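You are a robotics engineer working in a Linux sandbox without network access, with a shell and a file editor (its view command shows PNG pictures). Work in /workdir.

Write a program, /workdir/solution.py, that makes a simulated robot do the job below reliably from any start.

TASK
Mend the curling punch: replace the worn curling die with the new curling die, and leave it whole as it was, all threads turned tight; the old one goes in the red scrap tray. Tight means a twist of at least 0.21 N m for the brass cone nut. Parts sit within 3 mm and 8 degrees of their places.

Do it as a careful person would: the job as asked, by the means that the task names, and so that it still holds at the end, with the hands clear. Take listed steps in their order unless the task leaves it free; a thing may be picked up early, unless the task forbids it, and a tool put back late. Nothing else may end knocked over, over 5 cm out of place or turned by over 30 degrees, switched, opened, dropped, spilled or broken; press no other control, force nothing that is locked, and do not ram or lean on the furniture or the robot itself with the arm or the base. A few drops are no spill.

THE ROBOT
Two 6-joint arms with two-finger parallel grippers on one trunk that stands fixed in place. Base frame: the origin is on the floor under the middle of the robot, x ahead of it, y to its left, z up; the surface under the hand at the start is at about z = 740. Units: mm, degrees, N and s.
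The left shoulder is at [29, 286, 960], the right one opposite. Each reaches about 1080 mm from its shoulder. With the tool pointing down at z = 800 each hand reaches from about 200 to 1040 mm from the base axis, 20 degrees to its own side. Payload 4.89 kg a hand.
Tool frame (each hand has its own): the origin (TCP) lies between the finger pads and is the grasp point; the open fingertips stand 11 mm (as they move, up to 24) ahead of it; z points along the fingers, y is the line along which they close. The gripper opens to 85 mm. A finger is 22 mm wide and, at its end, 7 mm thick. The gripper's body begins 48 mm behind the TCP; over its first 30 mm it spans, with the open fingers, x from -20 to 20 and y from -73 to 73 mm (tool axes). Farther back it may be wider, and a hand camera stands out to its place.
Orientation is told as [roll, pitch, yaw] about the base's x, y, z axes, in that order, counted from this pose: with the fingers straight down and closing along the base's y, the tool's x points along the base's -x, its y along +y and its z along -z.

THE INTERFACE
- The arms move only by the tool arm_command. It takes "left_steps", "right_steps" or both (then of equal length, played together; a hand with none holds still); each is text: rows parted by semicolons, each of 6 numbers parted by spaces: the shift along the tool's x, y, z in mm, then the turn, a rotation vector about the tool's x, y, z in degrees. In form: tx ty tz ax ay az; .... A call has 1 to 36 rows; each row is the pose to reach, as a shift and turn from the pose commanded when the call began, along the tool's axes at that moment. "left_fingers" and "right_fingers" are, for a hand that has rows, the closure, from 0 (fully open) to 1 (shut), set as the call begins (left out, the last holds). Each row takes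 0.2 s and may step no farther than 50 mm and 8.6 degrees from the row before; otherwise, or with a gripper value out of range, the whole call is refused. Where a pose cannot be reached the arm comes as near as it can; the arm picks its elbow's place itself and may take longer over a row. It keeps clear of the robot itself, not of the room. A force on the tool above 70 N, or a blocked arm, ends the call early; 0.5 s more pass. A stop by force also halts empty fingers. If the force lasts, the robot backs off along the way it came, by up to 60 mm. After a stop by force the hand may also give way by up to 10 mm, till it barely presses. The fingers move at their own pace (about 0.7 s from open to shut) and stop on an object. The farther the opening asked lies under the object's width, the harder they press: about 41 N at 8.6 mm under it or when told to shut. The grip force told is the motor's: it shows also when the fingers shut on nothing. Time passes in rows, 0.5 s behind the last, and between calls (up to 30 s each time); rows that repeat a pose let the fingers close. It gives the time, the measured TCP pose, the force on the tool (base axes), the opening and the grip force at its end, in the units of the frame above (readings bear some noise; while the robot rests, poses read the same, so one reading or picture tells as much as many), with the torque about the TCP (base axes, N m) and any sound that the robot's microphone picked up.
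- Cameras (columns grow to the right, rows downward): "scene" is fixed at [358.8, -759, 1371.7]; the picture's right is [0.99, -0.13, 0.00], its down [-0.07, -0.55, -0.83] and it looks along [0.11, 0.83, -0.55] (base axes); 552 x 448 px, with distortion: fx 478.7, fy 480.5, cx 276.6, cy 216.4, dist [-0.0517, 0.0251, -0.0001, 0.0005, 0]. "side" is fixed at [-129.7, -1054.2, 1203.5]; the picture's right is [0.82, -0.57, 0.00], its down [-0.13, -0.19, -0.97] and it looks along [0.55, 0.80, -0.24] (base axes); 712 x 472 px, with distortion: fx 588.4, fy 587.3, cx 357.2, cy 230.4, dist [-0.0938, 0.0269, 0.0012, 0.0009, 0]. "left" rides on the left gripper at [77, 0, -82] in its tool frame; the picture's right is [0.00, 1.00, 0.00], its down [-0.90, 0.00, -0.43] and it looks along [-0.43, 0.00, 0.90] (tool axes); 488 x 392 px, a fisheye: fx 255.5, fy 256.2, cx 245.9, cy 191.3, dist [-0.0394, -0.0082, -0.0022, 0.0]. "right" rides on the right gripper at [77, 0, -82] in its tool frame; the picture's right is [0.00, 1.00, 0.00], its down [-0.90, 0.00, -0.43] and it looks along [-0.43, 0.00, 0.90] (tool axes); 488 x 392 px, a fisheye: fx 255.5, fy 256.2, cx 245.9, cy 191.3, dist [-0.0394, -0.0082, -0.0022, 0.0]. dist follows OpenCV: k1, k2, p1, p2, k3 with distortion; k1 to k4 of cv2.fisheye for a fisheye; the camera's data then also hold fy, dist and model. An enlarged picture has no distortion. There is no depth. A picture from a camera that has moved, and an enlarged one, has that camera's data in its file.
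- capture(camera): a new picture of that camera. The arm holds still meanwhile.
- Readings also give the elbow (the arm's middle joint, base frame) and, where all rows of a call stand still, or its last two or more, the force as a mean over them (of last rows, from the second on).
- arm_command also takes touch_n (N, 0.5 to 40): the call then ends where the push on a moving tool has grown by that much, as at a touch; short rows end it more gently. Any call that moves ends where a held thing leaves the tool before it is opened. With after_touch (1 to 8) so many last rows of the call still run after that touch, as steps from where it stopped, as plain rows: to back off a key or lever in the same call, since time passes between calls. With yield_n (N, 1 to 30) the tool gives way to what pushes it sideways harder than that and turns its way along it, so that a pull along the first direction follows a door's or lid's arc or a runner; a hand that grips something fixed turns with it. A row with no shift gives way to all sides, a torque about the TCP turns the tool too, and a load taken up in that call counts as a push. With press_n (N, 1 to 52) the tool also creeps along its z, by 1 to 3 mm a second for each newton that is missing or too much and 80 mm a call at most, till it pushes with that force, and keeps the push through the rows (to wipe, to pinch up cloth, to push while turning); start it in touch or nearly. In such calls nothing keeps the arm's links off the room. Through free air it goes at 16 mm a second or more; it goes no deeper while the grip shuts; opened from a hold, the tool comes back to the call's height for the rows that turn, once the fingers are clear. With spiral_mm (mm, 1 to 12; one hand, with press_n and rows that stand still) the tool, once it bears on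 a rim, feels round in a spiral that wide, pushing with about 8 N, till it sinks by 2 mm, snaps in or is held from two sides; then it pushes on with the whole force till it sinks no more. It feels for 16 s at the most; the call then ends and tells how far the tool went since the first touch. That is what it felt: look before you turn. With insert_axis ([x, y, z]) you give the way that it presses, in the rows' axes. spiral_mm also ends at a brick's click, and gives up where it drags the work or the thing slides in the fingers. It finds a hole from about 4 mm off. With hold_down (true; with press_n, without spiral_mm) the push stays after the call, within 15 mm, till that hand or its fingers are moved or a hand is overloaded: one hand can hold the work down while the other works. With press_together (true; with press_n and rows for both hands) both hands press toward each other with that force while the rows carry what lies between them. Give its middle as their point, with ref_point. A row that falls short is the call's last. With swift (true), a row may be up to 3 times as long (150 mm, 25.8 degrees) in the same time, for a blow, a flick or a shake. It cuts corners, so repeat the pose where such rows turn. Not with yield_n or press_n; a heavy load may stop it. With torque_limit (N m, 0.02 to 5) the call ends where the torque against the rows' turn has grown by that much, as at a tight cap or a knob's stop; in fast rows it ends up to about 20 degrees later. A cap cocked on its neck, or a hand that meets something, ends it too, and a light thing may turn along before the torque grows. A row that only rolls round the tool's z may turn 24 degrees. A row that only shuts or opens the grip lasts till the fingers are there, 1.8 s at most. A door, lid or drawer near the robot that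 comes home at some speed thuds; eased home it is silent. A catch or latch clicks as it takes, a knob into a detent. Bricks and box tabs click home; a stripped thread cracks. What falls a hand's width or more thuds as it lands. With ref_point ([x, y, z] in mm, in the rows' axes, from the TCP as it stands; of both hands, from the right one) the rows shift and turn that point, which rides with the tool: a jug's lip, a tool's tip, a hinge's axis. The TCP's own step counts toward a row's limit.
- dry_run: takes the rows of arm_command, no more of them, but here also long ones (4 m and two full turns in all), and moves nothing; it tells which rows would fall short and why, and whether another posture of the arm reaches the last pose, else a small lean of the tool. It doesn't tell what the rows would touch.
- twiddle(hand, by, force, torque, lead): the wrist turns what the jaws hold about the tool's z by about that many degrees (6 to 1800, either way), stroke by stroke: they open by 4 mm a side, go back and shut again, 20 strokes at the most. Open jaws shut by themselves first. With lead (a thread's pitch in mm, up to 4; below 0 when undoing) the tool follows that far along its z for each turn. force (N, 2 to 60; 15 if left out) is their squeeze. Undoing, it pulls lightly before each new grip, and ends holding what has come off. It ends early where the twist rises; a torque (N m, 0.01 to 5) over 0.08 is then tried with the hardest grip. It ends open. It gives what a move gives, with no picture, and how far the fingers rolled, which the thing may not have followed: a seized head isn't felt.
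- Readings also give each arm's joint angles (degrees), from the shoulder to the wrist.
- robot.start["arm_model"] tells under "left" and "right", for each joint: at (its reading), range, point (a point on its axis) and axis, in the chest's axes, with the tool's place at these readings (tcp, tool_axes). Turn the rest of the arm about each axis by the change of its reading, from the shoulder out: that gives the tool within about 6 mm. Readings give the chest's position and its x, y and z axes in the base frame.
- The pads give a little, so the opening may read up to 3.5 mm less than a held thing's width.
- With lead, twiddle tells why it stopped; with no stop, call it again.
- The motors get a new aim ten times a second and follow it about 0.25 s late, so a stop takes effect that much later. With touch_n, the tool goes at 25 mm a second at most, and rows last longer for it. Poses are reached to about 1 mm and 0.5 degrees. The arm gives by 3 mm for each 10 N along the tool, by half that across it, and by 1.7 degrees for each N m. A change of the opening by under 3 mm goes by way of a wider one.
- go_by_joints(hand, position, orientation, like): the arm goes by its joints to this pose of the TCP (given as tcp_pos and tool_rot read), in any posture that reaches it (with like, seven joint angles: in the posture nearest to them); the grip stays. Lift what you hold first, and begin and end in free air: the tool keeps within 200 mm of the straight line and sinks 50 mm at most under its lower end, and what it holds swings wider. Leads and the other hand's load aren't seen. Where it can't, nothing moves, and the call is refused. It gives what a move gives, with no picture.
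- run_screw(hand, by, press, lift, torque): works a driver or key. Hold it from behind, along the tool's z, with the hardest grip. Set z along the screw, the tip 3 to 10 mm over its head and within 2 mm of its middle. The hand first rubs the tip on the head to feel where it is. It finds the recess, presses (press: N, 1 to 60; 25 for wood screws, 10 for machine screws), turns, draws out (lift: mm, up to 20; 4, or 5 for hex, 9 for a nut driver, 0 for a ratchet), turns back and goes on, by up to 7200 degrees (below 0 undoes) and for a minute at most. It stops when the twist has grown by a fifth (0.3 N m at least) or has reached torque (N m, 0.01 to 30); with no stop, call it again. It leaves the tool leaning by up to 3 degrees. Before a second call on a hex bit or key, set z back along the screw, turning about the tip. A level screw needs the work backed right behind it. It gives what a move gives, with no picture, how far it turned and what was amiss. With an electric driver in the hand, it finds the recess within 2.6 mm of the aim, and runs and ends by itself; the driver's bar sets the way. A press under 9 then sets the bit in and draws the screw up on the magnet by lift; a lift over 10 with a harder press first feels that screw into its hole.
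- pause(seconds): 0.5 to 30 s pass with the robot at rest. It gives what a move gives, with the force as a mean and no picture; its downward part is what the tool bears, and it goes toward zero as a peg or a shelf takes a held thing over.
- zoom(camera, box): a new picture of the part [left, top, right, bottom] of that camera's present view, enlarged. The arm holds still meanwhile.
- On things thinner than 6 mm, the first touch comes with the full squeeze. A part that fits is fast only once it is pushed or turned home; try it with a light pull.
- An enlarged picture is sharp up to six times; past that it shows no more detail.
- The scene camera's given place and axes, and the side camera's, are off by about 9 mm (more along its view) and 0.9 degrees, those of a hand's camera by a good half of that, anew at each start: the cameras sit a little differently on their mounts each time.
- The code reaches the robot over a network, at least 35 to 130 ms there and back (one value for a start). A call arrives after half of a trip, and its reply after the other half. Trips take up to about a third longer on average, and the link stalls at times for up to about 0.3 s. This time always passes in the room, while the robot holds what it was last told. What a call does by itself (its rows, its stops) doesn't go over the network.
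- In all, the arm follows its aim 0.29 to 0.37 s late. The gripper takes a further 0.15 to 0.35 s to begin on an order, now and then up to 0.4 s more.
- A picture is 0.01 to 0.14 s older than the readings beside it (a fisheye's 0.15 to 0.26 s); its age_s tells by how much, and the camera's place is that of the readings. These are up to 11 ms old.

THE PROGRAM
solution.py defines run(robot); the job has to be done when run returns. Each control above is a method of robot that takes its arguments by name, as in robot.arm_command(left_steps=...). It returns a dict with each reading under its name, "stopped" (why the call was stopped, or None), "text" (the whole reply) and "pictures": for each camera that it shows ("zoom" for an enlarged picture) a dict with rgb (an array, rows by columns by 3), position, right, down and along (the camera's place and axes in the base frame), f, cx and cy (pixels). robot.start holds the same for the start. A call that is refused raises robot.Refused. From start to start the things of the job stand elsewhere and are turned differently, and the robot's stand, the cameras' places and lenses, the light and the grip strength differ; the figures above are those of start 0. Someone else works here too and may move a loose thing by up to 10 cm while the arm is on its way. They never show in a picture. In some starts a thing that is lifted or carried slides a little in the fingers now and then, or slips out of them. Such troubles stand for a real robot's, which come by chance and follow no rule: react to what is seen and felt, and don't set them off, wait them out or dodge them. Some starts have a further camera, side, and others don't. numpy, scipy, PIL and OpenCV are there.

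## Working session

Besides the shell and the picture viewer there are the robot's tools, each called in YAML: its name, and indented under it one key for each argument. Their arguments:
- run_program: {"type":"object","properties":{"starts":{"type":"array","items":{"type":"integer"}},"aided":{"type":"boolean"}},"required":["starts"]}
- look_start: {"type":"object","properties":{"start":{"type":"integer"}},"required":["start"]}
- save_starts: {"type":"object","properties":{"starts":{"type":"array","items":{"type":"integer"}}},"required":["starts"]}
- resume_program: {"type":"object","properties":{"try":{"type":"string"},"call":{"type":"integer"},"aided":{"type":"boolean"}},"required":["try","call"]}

Start 0 reads:
clock: 0.0
left_tcp_pos: [533.1, 172.6, 1113.3]
left_tool_rot: [0.0, 0.0, 0.0]
left_ft_force: [-0.2, 0.5, -0.4]
left_ft_torque: [-0.01, -0.02, 0.0]
left_grip_width: 85.4
left_gripper_force: 0.1
left_joint angles: [13.1, 3.5, 0.0, 90.7, 94.2, 90.0, 13.1]
left_elbow: [83.9, 407.7, 1385.0]
right_tcp_pos: [659.0, -327.3, 1084.1]
right_tool_rot: [0.0, 0.0, 0.0]
right_ft_force: [-0.8, -0.3, 0.0]
right_ft_torque: [0.02, -0.03, 0.03]
right_grip_width: 85.2
right_gripper_force: 0.1
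right_joint angles: [-4.0, 13.8, 0.0, 83.0, 96.8, 90.0, -4.0]
right_elbow: [161.6, -420.6, 1372.0]
chest position: [-0.0, -0.1, 960.0]
chest axes: [[1.0, 0.0004, 0.0], [-0.0004, 1.0, 0.0], [0.0, 0.0, 1.0]]
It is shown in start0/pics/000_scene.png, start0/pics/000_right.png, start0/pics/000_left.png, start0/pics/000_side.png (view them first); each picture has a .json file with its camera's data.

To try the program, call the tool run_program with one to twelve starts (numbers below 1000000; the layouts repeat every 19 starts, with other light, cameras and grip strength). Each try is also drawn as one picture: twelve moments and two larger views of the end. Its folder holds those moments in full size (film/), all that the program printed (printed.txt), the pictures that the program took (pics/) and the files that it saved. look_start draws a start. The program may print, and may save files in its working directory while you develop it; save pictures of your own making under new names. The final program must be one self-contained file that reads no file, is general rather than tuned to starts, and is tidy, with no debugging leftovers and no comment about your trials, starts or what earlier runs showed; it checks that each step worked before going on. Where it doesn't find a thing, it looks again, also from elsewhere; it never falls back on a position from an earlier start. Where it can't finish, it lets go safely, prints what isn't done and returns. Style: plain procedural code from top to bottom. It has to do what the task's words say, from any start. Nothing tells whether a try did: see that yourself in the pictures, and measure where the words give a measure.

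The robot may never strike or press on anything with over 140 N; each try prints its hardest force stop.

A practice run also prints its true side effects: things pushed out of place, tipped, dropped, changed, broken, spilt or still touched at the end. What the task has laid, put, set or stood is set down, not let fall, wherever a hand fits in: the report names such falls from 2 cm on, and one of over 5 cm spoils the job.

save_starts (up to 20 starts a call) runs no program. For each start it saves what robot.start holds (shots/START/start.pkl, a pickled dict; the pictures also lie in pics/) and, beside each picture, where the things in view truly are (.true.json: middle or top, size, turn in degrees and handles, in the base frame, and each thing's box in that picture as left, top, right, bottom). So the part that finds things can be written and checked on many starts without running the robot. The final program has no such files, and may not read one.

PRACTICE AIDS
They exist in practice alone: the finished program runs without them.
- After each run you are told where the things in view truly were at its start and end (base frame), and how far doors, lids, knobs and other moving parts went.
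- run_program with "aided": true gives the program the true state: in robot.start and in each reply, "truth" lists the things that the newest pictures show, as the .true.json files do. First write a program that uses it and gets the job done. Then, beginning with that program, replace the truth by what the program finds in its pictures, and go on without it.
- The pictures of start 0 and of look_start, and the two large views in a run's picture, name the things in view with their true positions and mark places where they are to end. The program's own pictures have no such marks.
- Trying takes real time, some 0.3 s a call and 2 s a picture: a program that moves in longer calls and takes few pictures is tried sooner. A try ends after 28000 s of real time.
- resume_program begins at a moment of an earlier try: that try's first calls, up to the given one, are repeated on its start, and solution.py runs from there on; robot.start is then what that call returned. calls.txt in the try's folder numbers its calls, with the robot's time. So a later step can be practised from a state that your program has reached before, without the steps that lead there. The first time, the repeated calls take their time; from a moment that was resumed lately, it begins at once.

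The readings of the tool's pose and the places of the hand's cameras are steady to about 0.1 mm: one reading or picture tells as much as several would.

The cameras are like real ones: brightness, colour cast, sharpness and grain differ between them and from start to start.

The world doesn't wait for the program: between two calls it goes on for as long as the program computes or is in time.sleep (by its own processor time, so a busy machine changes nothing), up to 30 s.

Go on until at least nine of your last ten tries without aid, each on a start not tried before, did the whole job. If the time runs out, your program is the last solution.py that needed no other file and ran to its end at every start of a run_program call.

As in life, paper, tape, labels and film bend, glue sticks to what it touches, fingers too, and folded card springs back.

```bash
cd /workdir; ls -laR . | head -50; cat start0/pics/*.json; nproc; free -g; python3 -V; pip list 2>/dev/null
```

```text
.:
total 16
drwxr-xr-x  4 agent agent 4096 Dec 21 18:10 .
drwxr-xr-x 22 root  root  4096 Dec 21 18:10 ..
drwxr-xr-x  2 agent agent 4096 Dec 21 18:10 pics
drwxr-xr-x  3 agent agent 4096 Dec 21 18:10 start0

./pics:
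total 8
drwxr-xr-x 2 agent agent 4096 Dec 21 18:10 .
drwxr-xr-x 4 agent agent 4096 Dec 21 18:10 ..

./start0:
total 12
drwxr-xr-x 3 agent agent 4096 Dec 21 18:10 .
drwxr-xr-x 4 agent agent 4096 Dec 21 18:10 ..
drwxr-xr-x 2 agent agent 4096 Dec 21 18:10 pics

./start0/pics:
total 1292
drwxr-xr-x 2 agent agent   4096 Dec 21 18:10 .
drwxr-xr-x 3 agent agent   4096 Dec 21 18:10 ..
-rw-r--r-- 1 agent agent    270 Jan  1  1970 000_left.json
-rw-r--r-- 1 agent agent 273328 Jan  1  1970 000_left.png
-rw-r--r-- 1 agent agent    271 Jan  1  1970 000_right.json
-rw-r--r-- 1 agent agent 265096 Jan  1  1970 000_right.png
-rw-r--r-- 1 agent agent    275 Jan  1  1970 000_scene.json
-rw-r--r-- 1 agent agent 335097 Jan  1  1970 000_scene.png
-rw-r--r-- 1 agent agent    277 Jan  1  1970 000_side.json
-rw-r--r-- 1 agent agent 418705 Jan  1  1970 000_side.png
{"position": [457.1, 171.6, 1195.2], "right": [0.0008, 1.0, -0.0001], "down": [0.9027, -0.0006, 0.4303], "along": [0.4303, -0.0004, -0.9027], "f": 255.5, "cx": 245.9, "cy": 191.3, "fy": 256.2, "dist": [-0.0394, -0.0082, -0.0022, 0.0], "model": "fisheye", "age_s": 0.166}{"position": [581.5, -327.5, 1165.6], "right": [0.0006, 1.0, -0.0001], "down": [0.9027, -0.0005, 0.4304], "along": [0.4304, -0.0003, -0.9027], "f": 255.5, "cx": 245.9, "cy": 191.3, "fy": 256.2, "dist": [-0.0394, -0.0082, -0.0022, 0.0], "model": "fisheye", "age_s": 0.177}{"position": [358.8, -759.0, 1371.7], "right": [0.9919, -0.1268, 0.0], "down": [-0.0701, -0.5488, -0.833], "along": [0.1056, 0.8263, -0.5533], "f": 478.7, "cx": 276.6, "cy": 216.4, "fy": 480.5, "dist": [-0.0517, 0.0251, -0.0001, 0.0005, 0], "model": "radial", "age_s": 0.036}{"position": [-129.7, -1054.2, 1203.5], "right": [0.8245, -0.5658, 0.0], "down": [-0.1336, -0.1947, -0.9717], "along": [0.5498, 0.8012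, -0.2362], "f": 588.4, "cx": 357.2, "cy": 230.4, "fy": 587.3, "dist": [-0.0938, 0.0269, 0.0012, 0.0009, 0], "model": "radial", "age_s": 0.025}2
               total        used        free      shared  buff/cache   available
Mem:               3           0           3           0           0           3
Swap:              0           0           0
Python 3.13.15
```

View /workdir/start0/pics/000_scene.png

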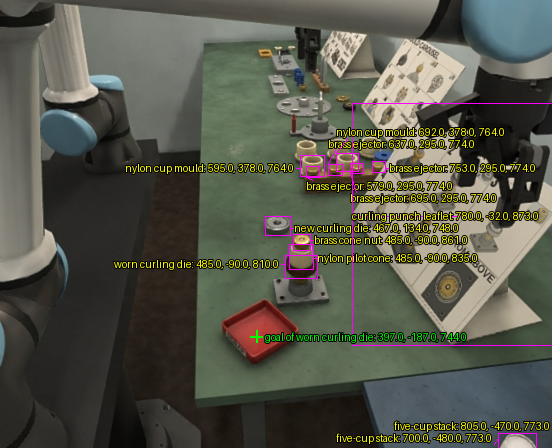

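View /workdir/start0/pics/000_right.png

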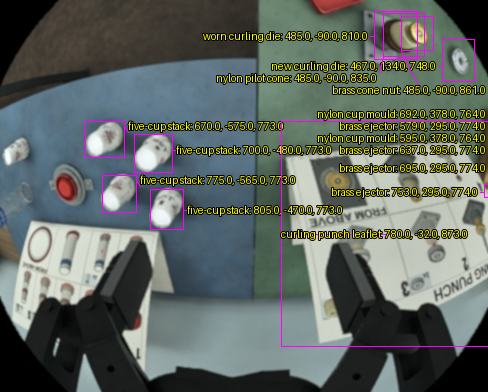

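View /workdir/start0/pics/000_left.png

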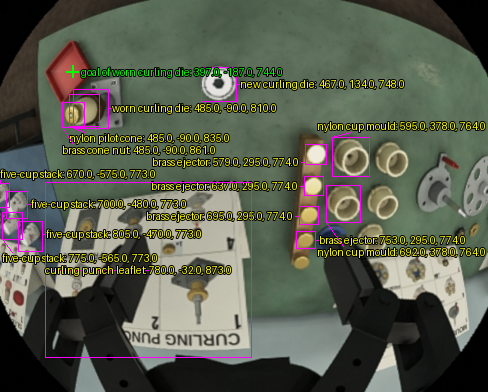

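View /workdir/start0/pics/000_side.png

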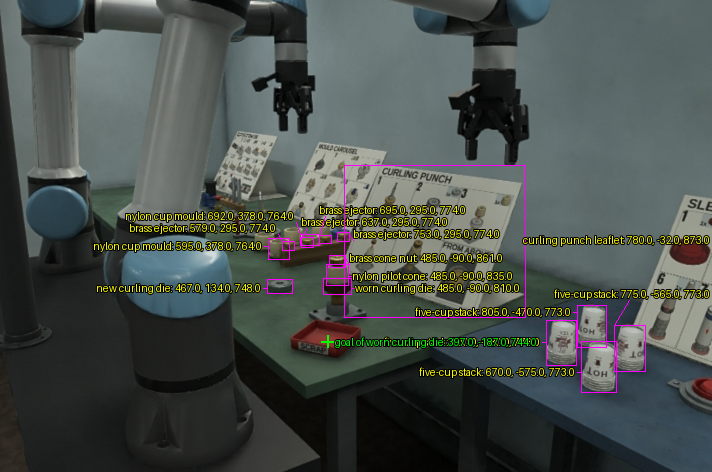

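save_starts:
  starts: [0,1,2,3,4,5,6,7,8,9,10,11,12,13,14,15,16,17,18]

```text
shots/0: start.pkl, pics/000_scene.true.json, pics/000_right.true.json, pics/000_left.true.json, pics/000_side.true.json
shots/1: start.pkl, pics/000_scene.true.json, pics/000_right.true.json, pics/000_left.true.json, pics/000_side.true.json
shots/2: start.pkl, pics/000_scene.true.json, pics/000_right.true.json, pics/000_left.true.json, pics/000_side.true.json
shots/3: start.pkl, pics/000_scene.true.json, pics/000_right.true.json, pics/000_left.true.json, pics/000_side.true.json
shots/4: start.pkl, pics/000_scene.true.json, pics/000_right.true.json, pics/000_left.true.json, pics/000_side.true.json
shots/5: start.pkl, pics/000_scene.true.json, pics/000_right.true.json, pics/000_left.true.json, pics/000_side.true.json
shots/6: start.pkl, pics/000_scene.true.json, pics/000_right.true.json, pics/000_left.true.json, pics/000_side.true.json
shots/7: start.pkl, pics/000_scene.true.json, pics/000_right.true.json, pics/000_left.true.json, pics/000_side.true.json
shots/8: start.pkl, pics/000_scene.true.json, pics/000_right.true.json, pics/000_left.true.json, pics/000_side.true.json
shots/9: start.pkl, pics/000_scene.true.json, pics/000_right.true.json, pics/000_left.true.json, pics/000_side.true.json
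shots/10: start.pkl, pics/000_scene.true.json, pics/000_right.true.json, pics/000_left.true.json, pics/000_side.true.json
shots/11: start.pkl, pics/000_scene.true.json, pics/000_right.true.json, pics/000_left.true.json, pics/000_side.true.json
shots/12: start.pkl, pics/000_scene.true.json, pics/000_right.true.json, pics/000_left.true.json, pics/000_side.true.json
shots/13: start.pkl, pics/000_scene.true.json, pics/000_right.true.json, pics/000_left.true.json, pics/000_side.true.json
shots/14: start.pkl, pics/000_scene.true.json, pics/000_right.true.json, pics/000_left.true.json, pics/000_side.true.json
shots/15: start.pkl, pics/000_scene.true.json, pics/000_right.true.json, pics/000_left.true.json, pics/000_side.true.json
shots/16: start.pkl, pics/000_scene.true.json, pics/000_right.true.json, pics/000_left.true.json, pics/000_side.true.json
shots/17: start.pkl, pics/000_scene.true.json, pics/000_right.true.json, pics/000_left.true.json, pics/000_side.true.json
shots/18: start.pkl, pics/000_scene.true.json, pics/000_right.true.json, pics/000_left.true.json, pics/000_side.true.json
```

```bash
cd /workdir; ls -R shots | head -40; cat shots/0/pics/*scene.true.json; python3 -c "
import pickle
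d=pickle.load(open('shots/0/start.pkl','rb'))
for k,v in d.items():
    if k!='pictures': print(k,repr(v))
for k,v in d['pictures'].items(): print(k,{a:b for a,b in v.items() if a!='rgb'})
import cv2,scipy,numpy; print(cv2.__version__,scipy.__version__,numpy.__version__)
"
```

```text
shots:
0
1
10
11
12
13
14
15
16
17
18
2
3
4
5
6
7
8
9

shots/0:
pics
start.pkl

shots/0/pics:
000_left.json
000_left.png
000_left.true.json
000_right.json
000_right.png
000_right.true.json
000_scene.json
000_scene.png
000_scene.true.json
000_side.json
000_side.png
000_side.true.json

shots/1:
{"time_s": 0.0, "things": [{"name": "new curling die", "centre": [467.0, 134.0, 748.0], "size": [58.0, 58.0, 16.0], "yaw": 66.0, "tilt": 0, "foot_top_z": [740.0, 756.0], "box": [265, 216, 290, 235]}, {"name": "nylon pilot cone", "centre": [485.0, -90.0, 835.0], "size": [44.0, 44.0, 34.0], "yaw": -90.0, "tilt": 0, "foot_top_z": [818.0, 852.0], "box": [289, 244, 313, 269]}, {"name": "brass cone nut", "centre": [485.0, -90.0, 861.0], "size": [31.0, 31.0, 18.0], "yaw": -90.0, "tilt": 0, "foot_top_z": [852.0, 870.0], "box": [293, 234, 310, 250]}, {"name": "worn curling die", "centre": [485.0, -90.0, 810.0], "size": [58.0, 58.0, 16.0], "yaw": -90.0, "tilt": 0, "foot_top_z": [802.0, 818.0], "box": [285, 255, 317, 278]}, {"name": "red scrap tray", "top": [397.0, -187.0, 744.0], "size": [92.0, 92.0], "yaw": -59.0}, {"name": "five-cup stack", "centre": [700.0, -480.0, 773.0], "size": [50.0, 50.0, 67.0], "yaw": -140.0, "tilt": 0, "foot_top_z": [740.0, 807.0], "box": [498, 433, 536, 449]}, {"name": "brass ejector", "centre": [579.0, 295.0, 774.0], "size": [33.0, 33.0, 60.0], "yaw": -90.0, "tilt": 0, "foot_top_z": [744.0, 804.0], "box": [306, 166, 319, 177]}, {"name": "brass ejector", "centre": [637.0, 295.0, 774.0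], "size": [33.0, 33.0, 60.0], "yaw": -90.0, "tilt": 0, "foot_top_z": [744.0, 804.0], "box": [328, 164, 342, 175]}, {"name": "five-cup stack", "centre": [805.0, -470.0, 773.0], "size": [50.0, 50.0, 67.0], "yaw": -90.0, "tilt": 0, "foot_top_z": [740.0, 807.0], "box": [554, 436, 561, 449]}, {"name": "brass ejector", "centre": [695.0, 295.0, 774.0], "size": [33.0, 33.0, 60.0], "yaw": -90.0, "tilt": 0, "foot_top_z": [744.0, 804.0], "box": [350, 163, 363, 173]}, {"name": "five-cup stack", "centre": [670.0, -575.0, 773.0], "size": [50.0, 50.0, 67.0], "yaw": -70.0, "tilt": 0, "foot_top_z": [740.0, 807.0]}, {"name": "five-cup stack", "centre": [775.0, -565.0, 773.0], "size": [50.0, 50.0, 67.0], "yaw": -15.0, "tilt": 0, "foot_top_z": [740.0, 807.0]}, {"name": "brass ejector", "centre": [753.0, 295.0, 774.0], "size": [33.0, 33.0, 60.0], "yaw": -90.0, "tilt": 0, "foot_top_z": [744.0, 804.0], "box": [372, 161, 385, 172]}, {"name": "curling punch leaflet", "centre": [780.0, -32.0, 873.0], "size": [420.0, 193.0, 265.0], "yaw": -81.0, "tilt": 0, "foot_top_z": [740.0, 1005.0], "box": [352, 103, 562, 345]}, {"name": "nylon cup mould", "centre": [595.0, 378.0, 764.0], "size": [66.0, 66.0, 47.0], "yaw": -90.0, "tilt": 0, "foot_top_z": [740.0, 787.0], "box": [300, 155, 324, 176]}, {"name": "nylon cup mould", "centre": [692.0, 378.0, 764.0], "size": [66.0, 66.0, 47.0], "yaw": -90.0, "tilt": 0, "foot_top_z": [740.0, 787.0], "box": [336, 153, 358, 171]}]}stopped None
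text 'clock: 0.0\nleft_tcp_pos: [533.1, 172.6, 1113.3]\nleft_tool_rot: [0.0, 0.0, 0.0]\nleft_ft_force: [-0.2, 0.5, -0.4]\nleft_ft_torque: [-0.01, -0.02, 0.0]\nleft_grip_width: 85.4\nleft_gripper_force: 0.1\nleft_joint angles: [13.1, 3.5, 0.0, 90.7, 94.2, 90.0, 13.1]\nleft_elbow: [83.9, 407.7, 1385.0]\nright_tcp_pos: [659.0, -327.3, 1084.1]\nright_tool_rot: [0.0, 0.0, 0.0]\nright_ft_force: [-0.8, -0.3, 0.0]\nright_ft_torque: [0.02, -0.03, 0.03]\nright_grip_width: 85.2\nright_gripper_force: 0.1\nright_joint angles: [-4.0, 13.8, 0.0, 83.0, 96.8, 90.0, -4.0]\nright_elbow: [161.6, -420.6, 1372.0]\nchest position: [-0.0, -0.1, 960.0]\nchest axes: [[1.0, 0.0004, 0.0], [-0.0004, 1.0, 0.0], [0.0, 0.0, 1.0]]'
clock 0.0
left_tcp_pos [533.1, 172.6, 1113.3]
left_tool_rot [0.0, 0.0, 0.0]
left_ft_force [-0.2, 0.5, -0.4]
left_ft_torque [-0.01, -0.02, 0.0]
left_grip_width 85.4
left_gripper_force 0.1
left_joint angles [13.1, 3.5, 0.0, 90.7, 94.2, 90.0, 13.1]
left_elbow [83.9, 407.7, 1385.0]
right_tcp_pos [659.0, -327.3, 1084.1]
right_tool_rot [0.0, 0.0, 0.0]
right_ft_force [-0.8, -0.3, 0.0]
right_ft_torque [0.02, -0.03, 0.03]
right_grip_width 85.2
right_gripper_force 0.1
right_joint angles [-4.0, 13.8, 0.0, 83.0, 96.8, 90.0, -4.0]
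right_elbow [161.6, -420.6, 1372.0]
chest position [-0.0, -0.1, 960.0]
chest axes [[1.0, 0.0004, 0.0], [-0.0004, 1.0, 0.0], [0.0, 0.0, 1.0]]
arm_model {'left': {'at': [13.09, 3.54, 0.0, 90.65, 94.19, 90.0, 13.11], 'range': [[-170.0, 170.0], [-95.0, 112.0], [0.0, 0.0], [2.0, 164.0], [-66.0, 273.0], [-170.0, 170.0], [-175.0, 175.0]], 'point': [[60.0, 420.0, 0.0], [28.7, 285.6, 0.0], [28.7, 285.6, 0.0], [84.0, 407.2, 424.2], [464.8, 318.7, 395.5], [436.0, 195.0, 395.5], [533.4, 172.3, 295.5]], 'axis': [[0.0, 0.0, -1.0], [0.2265, 0.974, 0.0], [0.0, 0.0, 0.0], [0.2265, 0.974, 0.0], [-0.2265, -0.974, 0.0], [0.974, -0.2265, 0.0], [0.0, 0.0, 1.0]], 'slides': [False, False, False, False, False, False, False], 'tcp': [533.4, 172.3, 153.5], 'tool_axes': [[-1.0, -0.0004, 0.0], [-0.0004, 1.0, 0.0], [0.0, 0.0, -1.0]]}, 'right': {'at': [-3.98, 13.82, 0.0, 83.0, 96.83, 90.01, -4.0], 'range': [[-170.0, 170.0], [-95.0, 112.0], [0.0, 0.0], [2.0, 164.0], [-66.0, 273.0], [-170.0, 170.0], [-175.0, 175.0]], 'point': [[60.0, -420.0, 0.0], [69.6, -282.3, 0.0], [69.6, -282.3, 0.0], [161.8, -420.1, 412.7], [550.1, -447.1, 366.1], [558.9, -320.4, 366.1], [658.6, -327.3, 266.1]], 'axis': [[0.0, 0.0, 1.0], [0.0693, 0.9976, 0.0], [0.0, 0.0, 0.0], [0.0693, 0.9976, 0.0], [-0.0693, -0.9976, 0.0], [-0.9976, 0.0693, -0.0001], [0.0001, -0.0002, -1.0]], 'slides': [False, False, False, False, False, False, False], 'tcp': [658.6, -327.3, 124.1], 'tool_axes': [[-1.0, -0.0004, -0.0001], [-0.0004, 1.0, -0.0002], [0.0001, -0.0002, -1.0]]}}
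scene {'position': array([ 358.8, -759. , 1371.7]), 'right': array([ 0.9919, -0.1268,  0.    ]), 'down': array([-0.0701, -0.5488, -0.833 ]), 'along': array([ 0.1056,  0.8263, -0.5533]), 'f': 478.7, 'cx': 276.6, 'cy': 216.4, 'fy': 480.5, 'dist': array([-0.0517,  0.0251, -0.0001,  0.0005,  0.    ]), 'model': 'radial', 'age_s': 0.036}
right {'position': array([ 581.5, -327.5, 1165.6]), 'right': array([ 6.e-04,  1.e+00, -1.e-04]), 'down': array([ 9.027e-01, -5.000e-04,  4.304e-01]), 'along': array([ 4.304e-01, -3.000e-04, -9.027e-01]), 'f': 255.5, 'cx': 245.9, 'cy': 191.3, 'fy': 256.2, 'dist': array([-0.0394, -0.0082, -0.0022,  0.    ]), 'model': 'fisheye', 'age_s': 0.177}
left {'position': array([ 457.1,  171.6, 1195.2]), 'right': array([ 8.e-04,  1.e+00, -1.e-04]), 'down': array([ 9.027e-01, -6.000e-04,  4.303e-01]), 'along': array([ 4.303e-01, -4.000e-04, -9.027e-01]), 'f': 255.5, 'cx': 245.9, 'cy': 191.3, 'fy': 256.2, 'dist': array([-0.0394, -0.0082, -0.0022,  0.    ]), 'model': 'fisheye', 'age_s': 0.166}
side {'position': array([ -129.7, -1054.2,  1203.5]), 'right': array([ 0.8245, -0.5658,  0.    ]), 'down': array([-0.1336, -0.1947, -0.9717]), 'along': array([ 0.5498,  0.8012, -0.2362]), 'f': 588.4, 'cx': 357.2, 'cy': 230.4, 'fy': 587.3, 'dist': array([-0.0938,  0.0269,  0.0012,  0.0009,  0.    ]), 'model': 'radial', 'age_s': 0.025}
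4.12.0 1.16.1 2.3.5
```

```bash
cd /workdir; cat > lst.py <<'E'
import json,glob,pickle,sys
import numpy as np
from PIL import Image
for s in range(19):
    T={}
    for f in glob.glob(f'shots/{s}/pics/*.true.json'):
        for t in json.load(open(f))['things']:
            T[t['name']]=t
    d=pickle.load(open(f'shots/{s}/start.pkl','rb'))
    print(s,'L',d['left_tcp_pos'],d['left_tool_rot'],'R',d['right_tcp_pos'],d['right_tool_rot'],d['chest position'],d['chest axes'][0],'cam',d['pictures']['scene']['position'],d['pictures']['scene']['rgb'].shape,d['pictures']['left']['rgb'].shape,d['pictures']['left']['f'],d['pictures']['left']['model'])
    for n in ['worn curling die','nylon pilot cone','brass cone nut','new curling die','red scrap tray','curling punch leaflet']:
        t=T.get(n)
        if t: print('    ',n,t.get('centre',t.get('top')),t['size'],t['yaw'])
    print('    ',[n for n in T if 'curling' not in n and 'cone' not in n and 'scrap' not in n])
E
python3 lst.py
python3 -c "
from PIL import Image
import numpy as np
for k,rng in enumerate([range(0,9),range(9,19)]):
    W=Image.new('RGB',(552*3,448*(3+k)))
    for i,s in enumerate(rng):
        W.paste(Image.open(f'shots/{s}/pics/000_scene.png'),(552*(i%3),448*(i//3)))
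    W.save(f'pics/m{k}.png')
"
```

```text
0 L [533.1, 172.6, 1113.3] [0.0, 0.0, 0.0] R [659.0, -327.3, 1084.1] [0.0, 0.0, 0.0] [-0.0, -0.1, 960.0] [1.0, 0.0004, 0.0] cam [ 358.8 -759.  1371.7] (448, 552, 3) (392, 488, 3) 255.5 fisheye
     worn curling die [485.0, -90.0, 810.0] [58.0, 58.0, 16.0] -90.0
     nylon pilot cone [485.0, -90.0, 835.0] [44.0, 44.0, 34.0] -90.0
     brass cone nut [485.0, -90.0, 861.0] [31.0, 31.0, 18.0] -90.0
     new curling die [467.0, 134.0, 748.0] [58.0, 58.0, 16.0] 66.0
     red scrap tray [397.0, -187.0, 744.0] [92.0, 92.0] -59.0
     curling punch leaflet [780.0, -32.0, 873.0] [420.0, 193.0, 265.0] -81.0
     ['five-cup stack', 'brass ejector', 'nylon cup mould']
1 L [553.5, 86.9, 1049.9] [0.0, 0.0, 0.0] R [564.4, -328.7, 1113.8] [0.0, 0.0, 0.0] [0.1, -0.2, 960.0] [1.0, 0.0004, 0.0] cam [  47.  -643.2 1457.4] (448, 552, 3) (392, 488, 3) 255.5 fisheye
     worn curling die [385.0, -90.0, 810.0] [58.0, 58.0, 16.0] -90.0
     nylon pilot cone [385.0, -90.0, 835.0] [44.0, 44.0, 34.0] -90.0
     brass cone nut [385.0, -90.0, 861.0] [31.0, 31.0, 18.0] -90.0
     new curling die [413.0, 49.0, 748.0] [58.0, 58.0, 16.0] -65.0
     red scrap tray [383.0, -218.0, 744.0] [92.0, 92.0] -75.0
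     curling punch leaflet [650.0, -49.0, 873.0] [420.0, 193.0, 265.0] -98.0
     ['brass ejector', 'five-cup stack', 'nylon cup mould']
2 L [538.2, 309.3, 1122.6] [0.0, 0.0, 0.0] R [545.2, -130.9, 1089.4] [0.0, 0.0, 0.0] [0.1, 0.1, 960.1] [1.0, 0.0, 0.0] cam [ 135.9  894.1 1776.9] (448, 552, 3) (392, 488, 3) 255.5 fisheye
     worn curling die [385.0, 60.0, 810.0] [58.0, 58.0, 16.0] -90.0
     nylon pilot cone [385.0, 60.0, 835.0] [44.0, 44.0, 34.0] -90.0
     brass cone nut [385.0, 60.0, 861.0] [31.0, 31.0, 18.0] -90.0
     new curling die [313.0, 177.0, 748.0] [58.0, 58.0, 16.0] 102.0
     red scrap tray [418.0, -40.0, 751.0] [100.0, 100.0, 22.0] -106.0
     curling punch leaflet [635.0, 153.0, 873.0] [420.0, 193.0, 265.0] -98.0
     ['brass ejector', 'five-cup stack', 'nylon cup mould']
3 L [533.1, 173.2, 1069.2] [0.0, 0.0, 0.0] R [496.6, -260.2, 1138.2] [0.0, 0.0, 0.0] [0.0, -0.1, 960.0] [1.0, 0.0, 0.0] cam [  29.7 -793.4 1687.6] (448, 552, 3) (392, 488, 3) 255.5 fisheye
     worn curling die [435.0, -40.0, 810.0] [58.0, 58.0, 16.0] -90.0
     nylon pilot cone [435.0, -40.0, 835.0] [44.0, 44.0, 34.0] -90.0
     brass cone nut [435.0, -40.0, 861.0] [31.0, 31.0, 18.0] -90.0
     new curling die [432.0, 70.0, 748.0] [58.0, 58.0, 16.0] -169.0
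     red scrap tray [438.0, -169.0, 751.0] [100.0, 100.0, 22.0] -87.0
     curling punch leaflet [662.0, 15.0, 873.0] [420.0, 193.0, 265.0] -86.0
     ['brass ejector', 'nylon cup mould', 'five-cup stack', 'blue clamp bell']
4 L [625.0, 180.2, 1099.7] [0.0, -0.1, 0.0] R [523.9, -199.1, 1102.9] [0.0, 0.0, 0.0] [-0.0, 0.0, 960.0] [1.0, -0.0002, 0.0] cam [ 937.2  602.9 1342.5] (448, 552, 3) (392, 488, 3) 255.5 fisheye
     worn curling die [668.0, -18.0, 810.0] [58.0, 58.0, 16.0] -135.0
     nylon pilot cone [668.0, -18.0, 835.0] [44.0, 44.0, 34.0] -135.0
     brass cone nut [668.0, -18.0, 861.0] [31.0, 31.0, 18.0] -135.0
     new curling die [872.0, 95.0, 748.0] [58.0, 58.0, 16.0] 146.0
     red scrap tray [626.0, -151.0, 751.0] [100.0, 100.0, 22.0] -153.0
     ['five-cup stack']
5 L [546.9, 455.0, 1084.3] [0.0, 0.0, 0.0] R [553.6, -87.0, 1101.3] [0.1, -0.1, 0.0] [0.0, -0.0, 960.0] [1.0, 0.0004, 0.0] cam [  41.5 -216.2 1539.9] (448, 552, 3) (392, 488, 3) 255.5 fisheye
     worn curling die [435.0, 110.0, 810.0] [58.0, 58.0, 16.0] -90.0
     nylon pilot cone [435.0, 110.0, 835.0] [44.0, 44.0, 34.0] -90.0
     brass cone nut [435.0, 110.0, 861.0] [31.0, 31.0, 18.0] -90.0
     new curling die [532.0, 269.0, 748.0] [58.0, 58.0, 16.0] 153.0
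     red scrap tray [468.0, -25.0, 751.0] [100.0, 100.0, 22.0] -76.0
     ['brass ejector', 'nylon cup mould', 'five-cup stack', 'blue clamp bell']
6 L [491.1, 389.6, 1133.3] [0.0, 0.0, 0.0] R [553.0, -91.3, 1092.3] [0.1, -0.1, 0.0] [-0.1, -0.1, 960.0] [1.0, 0.0004, 0.0] cam [ 214.6  714.9 1527.9] (448, 552, 3) (392, 488, 3) 255.5 fisheye
     worn curling die [385.0, 110.0, 810.0] [58.0, 58.0, 16.0] -90.0
     nylon pilot cone [385.0, 110.0, 835.0] [44.0, 44.0, 34.0] -90.0
     brass cone nut [385.0, 110.0, 861.0] [31.0, 31.0, 18.0] -90.0
     new curling die [459.0, 305.0, 748.0] [58.0, 58.0, 16.0] -168.0
     red scrap tray [351.0, 2.0, 751.0] [100.0, 100.0, 22.0] -54.0
     curling punch leaflet [649.0, 232.0, 873.0] [420.0, 193.0, 265.0] -95.0
     ['brass ejector', 'five-cup stack', 'nylon cup mould']
7 L [588.8, 257.7, 1064.9] [0.0, 0.0, 0.0] R [562.2, -225.7, 1086.7] [0.0, 0.0, 0.0] [0.1, 0.0, 959.9] [1.0, 0.0, 0.0] cam [  43.   594.9 1431.4] (448, 552, 3) (392, 488, 3) 255.5 fisheye
     worn curling die [385.0, 10.0, 810.0] [58.0, 58.0, 16.0] -90.0
     nylon pilot cone [385.0, 10.0, 835.0] [44.0, 44.0, 34.0] -90.0
     brass cone nut [385.0, 10.0, 861.0] [31.0, 31.0, 18.0] -90.0
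     new curling die [331.0, 179.0, 748.0] [58.0, 58.0, 16.0] -158.0
     red scrap tray [352.0, -114.0, 744.0] [92.0, 92.0] -10.0
     curling punch leaflet [625.0, 134.0, 873.0] [420.0, 193.0, 265.0] -82.0
     ['brass ejector', 'five-cup stack', 'nylon cup mould', 'blue clamp bell']
8 L [641.8, 482.9, 1095.7] [0.0, 0.0, 0.0] R [577.3, -153.9, 1127.9] [0.0, 0.0, 0.0] [-0.1, -0.0, 960.1] [1.0, 0.0, 0.0] cam [  64.2  767.1 1465.5] (448, 552, 3) (392, 488, 3) 255.5 fisheye
     worn curling die [435.0, 60.0, 810.0] [58.0, 58.0, 16.0] -90.0
     nylon pilot cone [435.0, 60.0, 835.0] [44.0, 44.0, 34.0] -90.0
     brass cone nut [435.0, 60.0, 861.0] [31.0, 31.0, 18.0] -90.0
     new curling die [415.0, 214.0, 748.0] [58.0, 58.0, 16.0] 92.0
     red scrap tray [504.0, -63.0, 744.0] [92.0, 92.0] -69.0
     ['brass ejector', 'nylon cup mould', 'blue clamp bell']
9 L [499.3, 374.2, 1153.9] [0.0, 0.0, 0.0] R [548.1, -117.5, 1060.3] [0.0, 0.0, 0.0] [-0.3, -0.1, 960.0] [1.0, 0.0004, 0.0] cam [ -53.8 -380.  1783.8] (448, 552, 3) (392, 488, 3) 255.5 fisheye
     worn curling die [535.0, 60.0, 810.0] [58.0, 58.0, 16.0] -90.0
     nylon pilot cone [535.0, 60.0, 835.0] [44.0, 44.0, 34.0] -90.0
     brass cone nut [535.0, 60.0, 861.0] [31.0, 31.0, 18.0] -90.0
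     new curling die [631.0, 40.0, 748.0] [58.0, 58.0, 16.0] 98.0
     red scrap tray [512.0, 166.0, 751.0] [100.0, 100.0, 22.0] -20.0
     curling punch leaflet [820.0, 114.0, 873.0] [420.0, 193.0, 265.0] -91.0
     ['brass ejector', 'five-cup stack', 'nylon cup mould']
10 L [542.4, 140.3, 1084.6] [0.0, 0.0, 0.1] R [531.5, -378.9, 1085.1] [-0.2, -0.1, 0.1] [0.0, -0.1, 960.0] [1.0, 0.0004, 0.0] cam [ -59.7 -637.7 1432.4] (448, 552, 3) (392, 488, 3) 255.5 fisheye
     worn curling die [385.0, -90.0, 810.0] [58.0, 58.0, 16.0] -90.0
     nylon pilot cone [385.0, -90.0, 835.0] [44.0, 44.0, 34.0] -90.0
     brass cone nut [385.0, -90.0, 861.0] [31.0, 31.0, 18.0] -90.0
     new curling die [352.0, 67.0, 748.0] [58.0, 58.0, 16.0] 67.0
     red scrap tray [374.0, -198.0, 744.0] [92.0, 92.0] -90.0
     curling punch leaflet [627.0, -50.0, 873.0] [420.0, 193.0, 265.0] -91.0
     ['five-cup stack', 'brass ejector', 'nylon cup mould']
11 L [632.7, 409.6, 1137.0] [0.0, 0.0, 0.0] R [550.9, -101.7, 1130.3] [0.0, 0.0, 0.0] [-0.0, 0.0, 960.2] [1.0, 0.0, 0.0] cam [ 133.6  786.9 1359.2] (448, 552, 3) (392, 488, 3) 255.5 fisheye
     worn curling die [485.0, 110.0, 810.0] [58.0, 58.0, 16.0] -90.0
     nylon pilot cone [485.0, 110.0, 835.0] [44.0, 44.0, 34.0] -90.0
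     brass cone nut [485.0, 110.0, 861.0] [31.0, 31.0, 18.0] -90.0
     new curling die [527.0, 197.0, 748.0] [58.0, 58.0, 16.0] -134.0
     red scrap tray [502.0, -11.0, 751.0] [100.0, 100.0, 22.0] -73.0
     curling punch leaflet [707.0, 170.0, 873.0] [420.0, 193.0, 265.0] -91.0
     ['brass ejector', 'nylon cup mould', 'five-cup stack', 'blue clamp bell']
12 L [545.7, 128.8, 1064.8] [0.0, 0.0, 0.1] R [613.3, -510.5, 1082.2] [0.0, 0.0, 0.0] [0.1, 0.1, 959.9] [1.0, 0.0004, 0.0] cam [ -60.4  208.8 1546.8] (448, 552, 3) (392, 488, 3) 255.5 fisheye
     worn curling die [485.0, -90.0, 810.0] [58.0, 58.0, 16.0] -90.0
     nylon pilot cone [485.0, -90.0, 835.0] [44.0, 44.0, 34.0] -90.0
     brass cone nut [485.0, -90.0, 861.0] [31.0, 31.0, 18.0] -90.0
     new curling die [408.0, -23.0, 748.0] [58.0, 58.0, 16.0] -43.0
     red scrap tray [528.0, -214.0, 744.0] [92.0, 92.0] -76.0
     curling punch leaflet [756.0, 25.0, 873.0] [420.0, 193.0, 265.0] -77.0
     ['five-cup stack', 'brass ejector', 'nylon cup mould']
13 L [581.0, 221.5, 1095.9] [0.0, 0.0, 0.1] R [641.4, -363.1, 1093.4] [-0.2, -0.1, 0.1] [-0.0, 0.2, 960.0] [1.0, 0.0004, 0.0] cam [  86.5 -744.1 1480.2] (448, 552, 3) (392, 488, 3) 255.5 fisheye
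     worn curling die [385.0, 10.0, 810.0] [58.0, 58.0, 16.0] -90.0
     nylon pilot cone [385.0, 10.0, 835.0] [44.0, 44.0, 34.0] -90.0
     brass cone nut [385.0, 10.0, 861.0] [31.0, 31.0, 18.0] -90.0
     new curling die [261.0, 23.0, 748.0] [58.0, 58.0, 16.0] -36.0
     red scrap tray [317.0, -104.0, 744.0] [92.0, 92.0] -71.0
     curling punch leaflet [586.0, 120.0, 873.0] [420.0, 193.0, 265.0] -84.0
     ['five-cup stack', 'brass ejector', 'nylon cup mould']
14 L [546.1, 348.9, 1095.5] [0.0, 0.0, 0.0] R [558.5, -48.7, 1081.4] [0.0, 0.0, 0.0] [-0.2, -0.1, 959.9] [1.0, 0.0, 0.0] cam [ 311.2 -524.7 1332.2] (448, 552, 3) (392, 488, 3) 255.5 fisheye
     worn curling die [535.0, 110.0, 810.0] [58.0, 58.0, 16.0] -90.0
     nylon pilot cone [535.0, 110.0, 835.0] [44.0, 44.0, 34.0] -90.0
     brass cone nut [535.0, 110.0, 861.0] [31.0, 31.0, 18.0] -90.0
     new curling die [407.0, 174.0, 748.0] [58.0, 58.0, 16.0] 23.0
     red scrap tray [445.0, 37.0, 751.0] [100.0, 100.0, 22.0] -113.0
     curling punch leaflet [767.0, 174.0, 873.0] [420.0, 193.0, 265.0] -84.0
     ['brass ejector', 'nylon cup mould', 'five-cup stack']
15 L [635.7, 384.2, 1120.2] [0.0, 0.0, 0.0] R [529.3, -184.8, 1110.8] [0.0, 0.0, 0.0] [-0.1, 0.1, 960.1] [1.0, 0.0, 0.0] cam [ 478.9  812.1 1451. ] (448, 552, 3) (392, 488, 3) 255.5 fisheye
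     worn curling die [385.0, 60.0, 810.0] [58.0, 58.0, 16.0] -90.0
     nylon pilot cone [385.0, 60.0, 835.0] [44.0, 44.0, 34.0] -90.0
     brass cone nut [385.0, 60.0, 861.0] [31.0, 31.0, 18.0] -90.0
     new curling die [316.0, 135.0, 748.0] [58.0, 58.0, 16.0] 111.0
     red scrap tray [297.0, -56.0, 744.0] [92.0, 92.0] -70.0
     curling punch leaflet [643.0, 102.0, 873.0] [420.0, 193.0, 265.0] -88.0
     ['brass ejector', 'five-cup stack', 'blue clamp bell', 'nylon cup mould']
16 L [525.4, 195.2, 1155.2] [0.0, 0.0, 0.0] R [560.8, -240.2, 1054.5] [0.0, 0.0, 0.0] [-0.0, 0.0, 960.1] [1.0, 0.0, 0.0] cam [ 182.2 -670.  1417.8] (448, 552, 3) (392, 488, 3) 255.5 fisheye
     worn curling die [385.0, -40.0, 810.0] [58.0, 58.0, 16.0] -90.0
     nylon pilot cone [385.0, -40.0, 835.0] [44.0, 44.0, 34.0] -90.0
     brass cone nut [385.0, -40.0, 861.0] [31.0, 31.0, 18.0] -90.0
     new curling die [277.0, -16.0, 748.0] [58.0, 58.0, 16.0] 37.0
     red scrap tray [357.0, 98.0, 744.0] [92.0, 92.0] -100.0
     curling punch leaflet [618.0, 74.0, 873.0] [420.0, 193.0, 265.0] -83.0
     ['five-cup stack', 'brass ejector']
17 L [550.6, 269.4, 1133.2] [0.0, 0.0, 0.0] R [616.5, -176.5, 1087.6] [0.0, 0.0, 0.0] [-0.1, 0.2, 960.0] [1.0, 0.0, 0.0] cam [ 813.   330.1 1548.5] (448, 552, 3) (392, 488, 3) 255.5 fisheye
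     worn curling die [435.0, 10.0, 810.0] [58.0, 58.0, 16.0] -90.0
     nylon pilot cone [435.0, 10.0, 835.0] [44.0, 44.0, 34.0] -90.0
     brass cone nut [435.0, 10.0, 861.0] [31.0, 31.0, 18.0] -90.0
     new curling die [461.0, 149.0, 748.0] [58.0, 58.0, 16.0] -130.0
     red scrap tray [414.0, -121.0, 751.0] [100.0, 100.0, 22.0] -100.0
     curling punch leaflet [636.0, 72.0, 873.0] [420.0, 193.0, 265.0] -95.0
     ['brass ejector', 'five-cup stack', 'nylon cup mould']
18 L [668.1, 325.9, 1086.5] [0.0, 0.0, 0.0] R [539.6, -151.2, 1076.2] [0.0, 0.0, 0.0] [0.0, 0.1, 960.0] [1.0, 0.0, 0.0] cam [ 522.3  762.6 1438.1] (448, 552, 3) (392, 488, 3) 255.5 fisheye
     worn curling die [385.0, 10.0, 810.0] [58.0, 58.0, 16.0] -90.0
     nylon pilot cone [385.0, 10.0, 835.0] [44.0, 44.0, 34.0] -90.0
     brass cone nut [385.0, 10.0, 861.0] [31.0, 31.0, 18.0] -90.0
     new curling die [385.0, 159.0, 748.0] [58.0, 58.0, 16.0] 111.0
     red scrap tray [301.0, -118.0, 744.0] [92.0, 92.0] -111.0
     curling punch leaflet [581.0, 88.0, 873.0] [420.0, 193.0, 265.0] -97.0
     ['brass ejector', 'blue clamp bell', 'nylon cup mould', 'five-cup stack']
```

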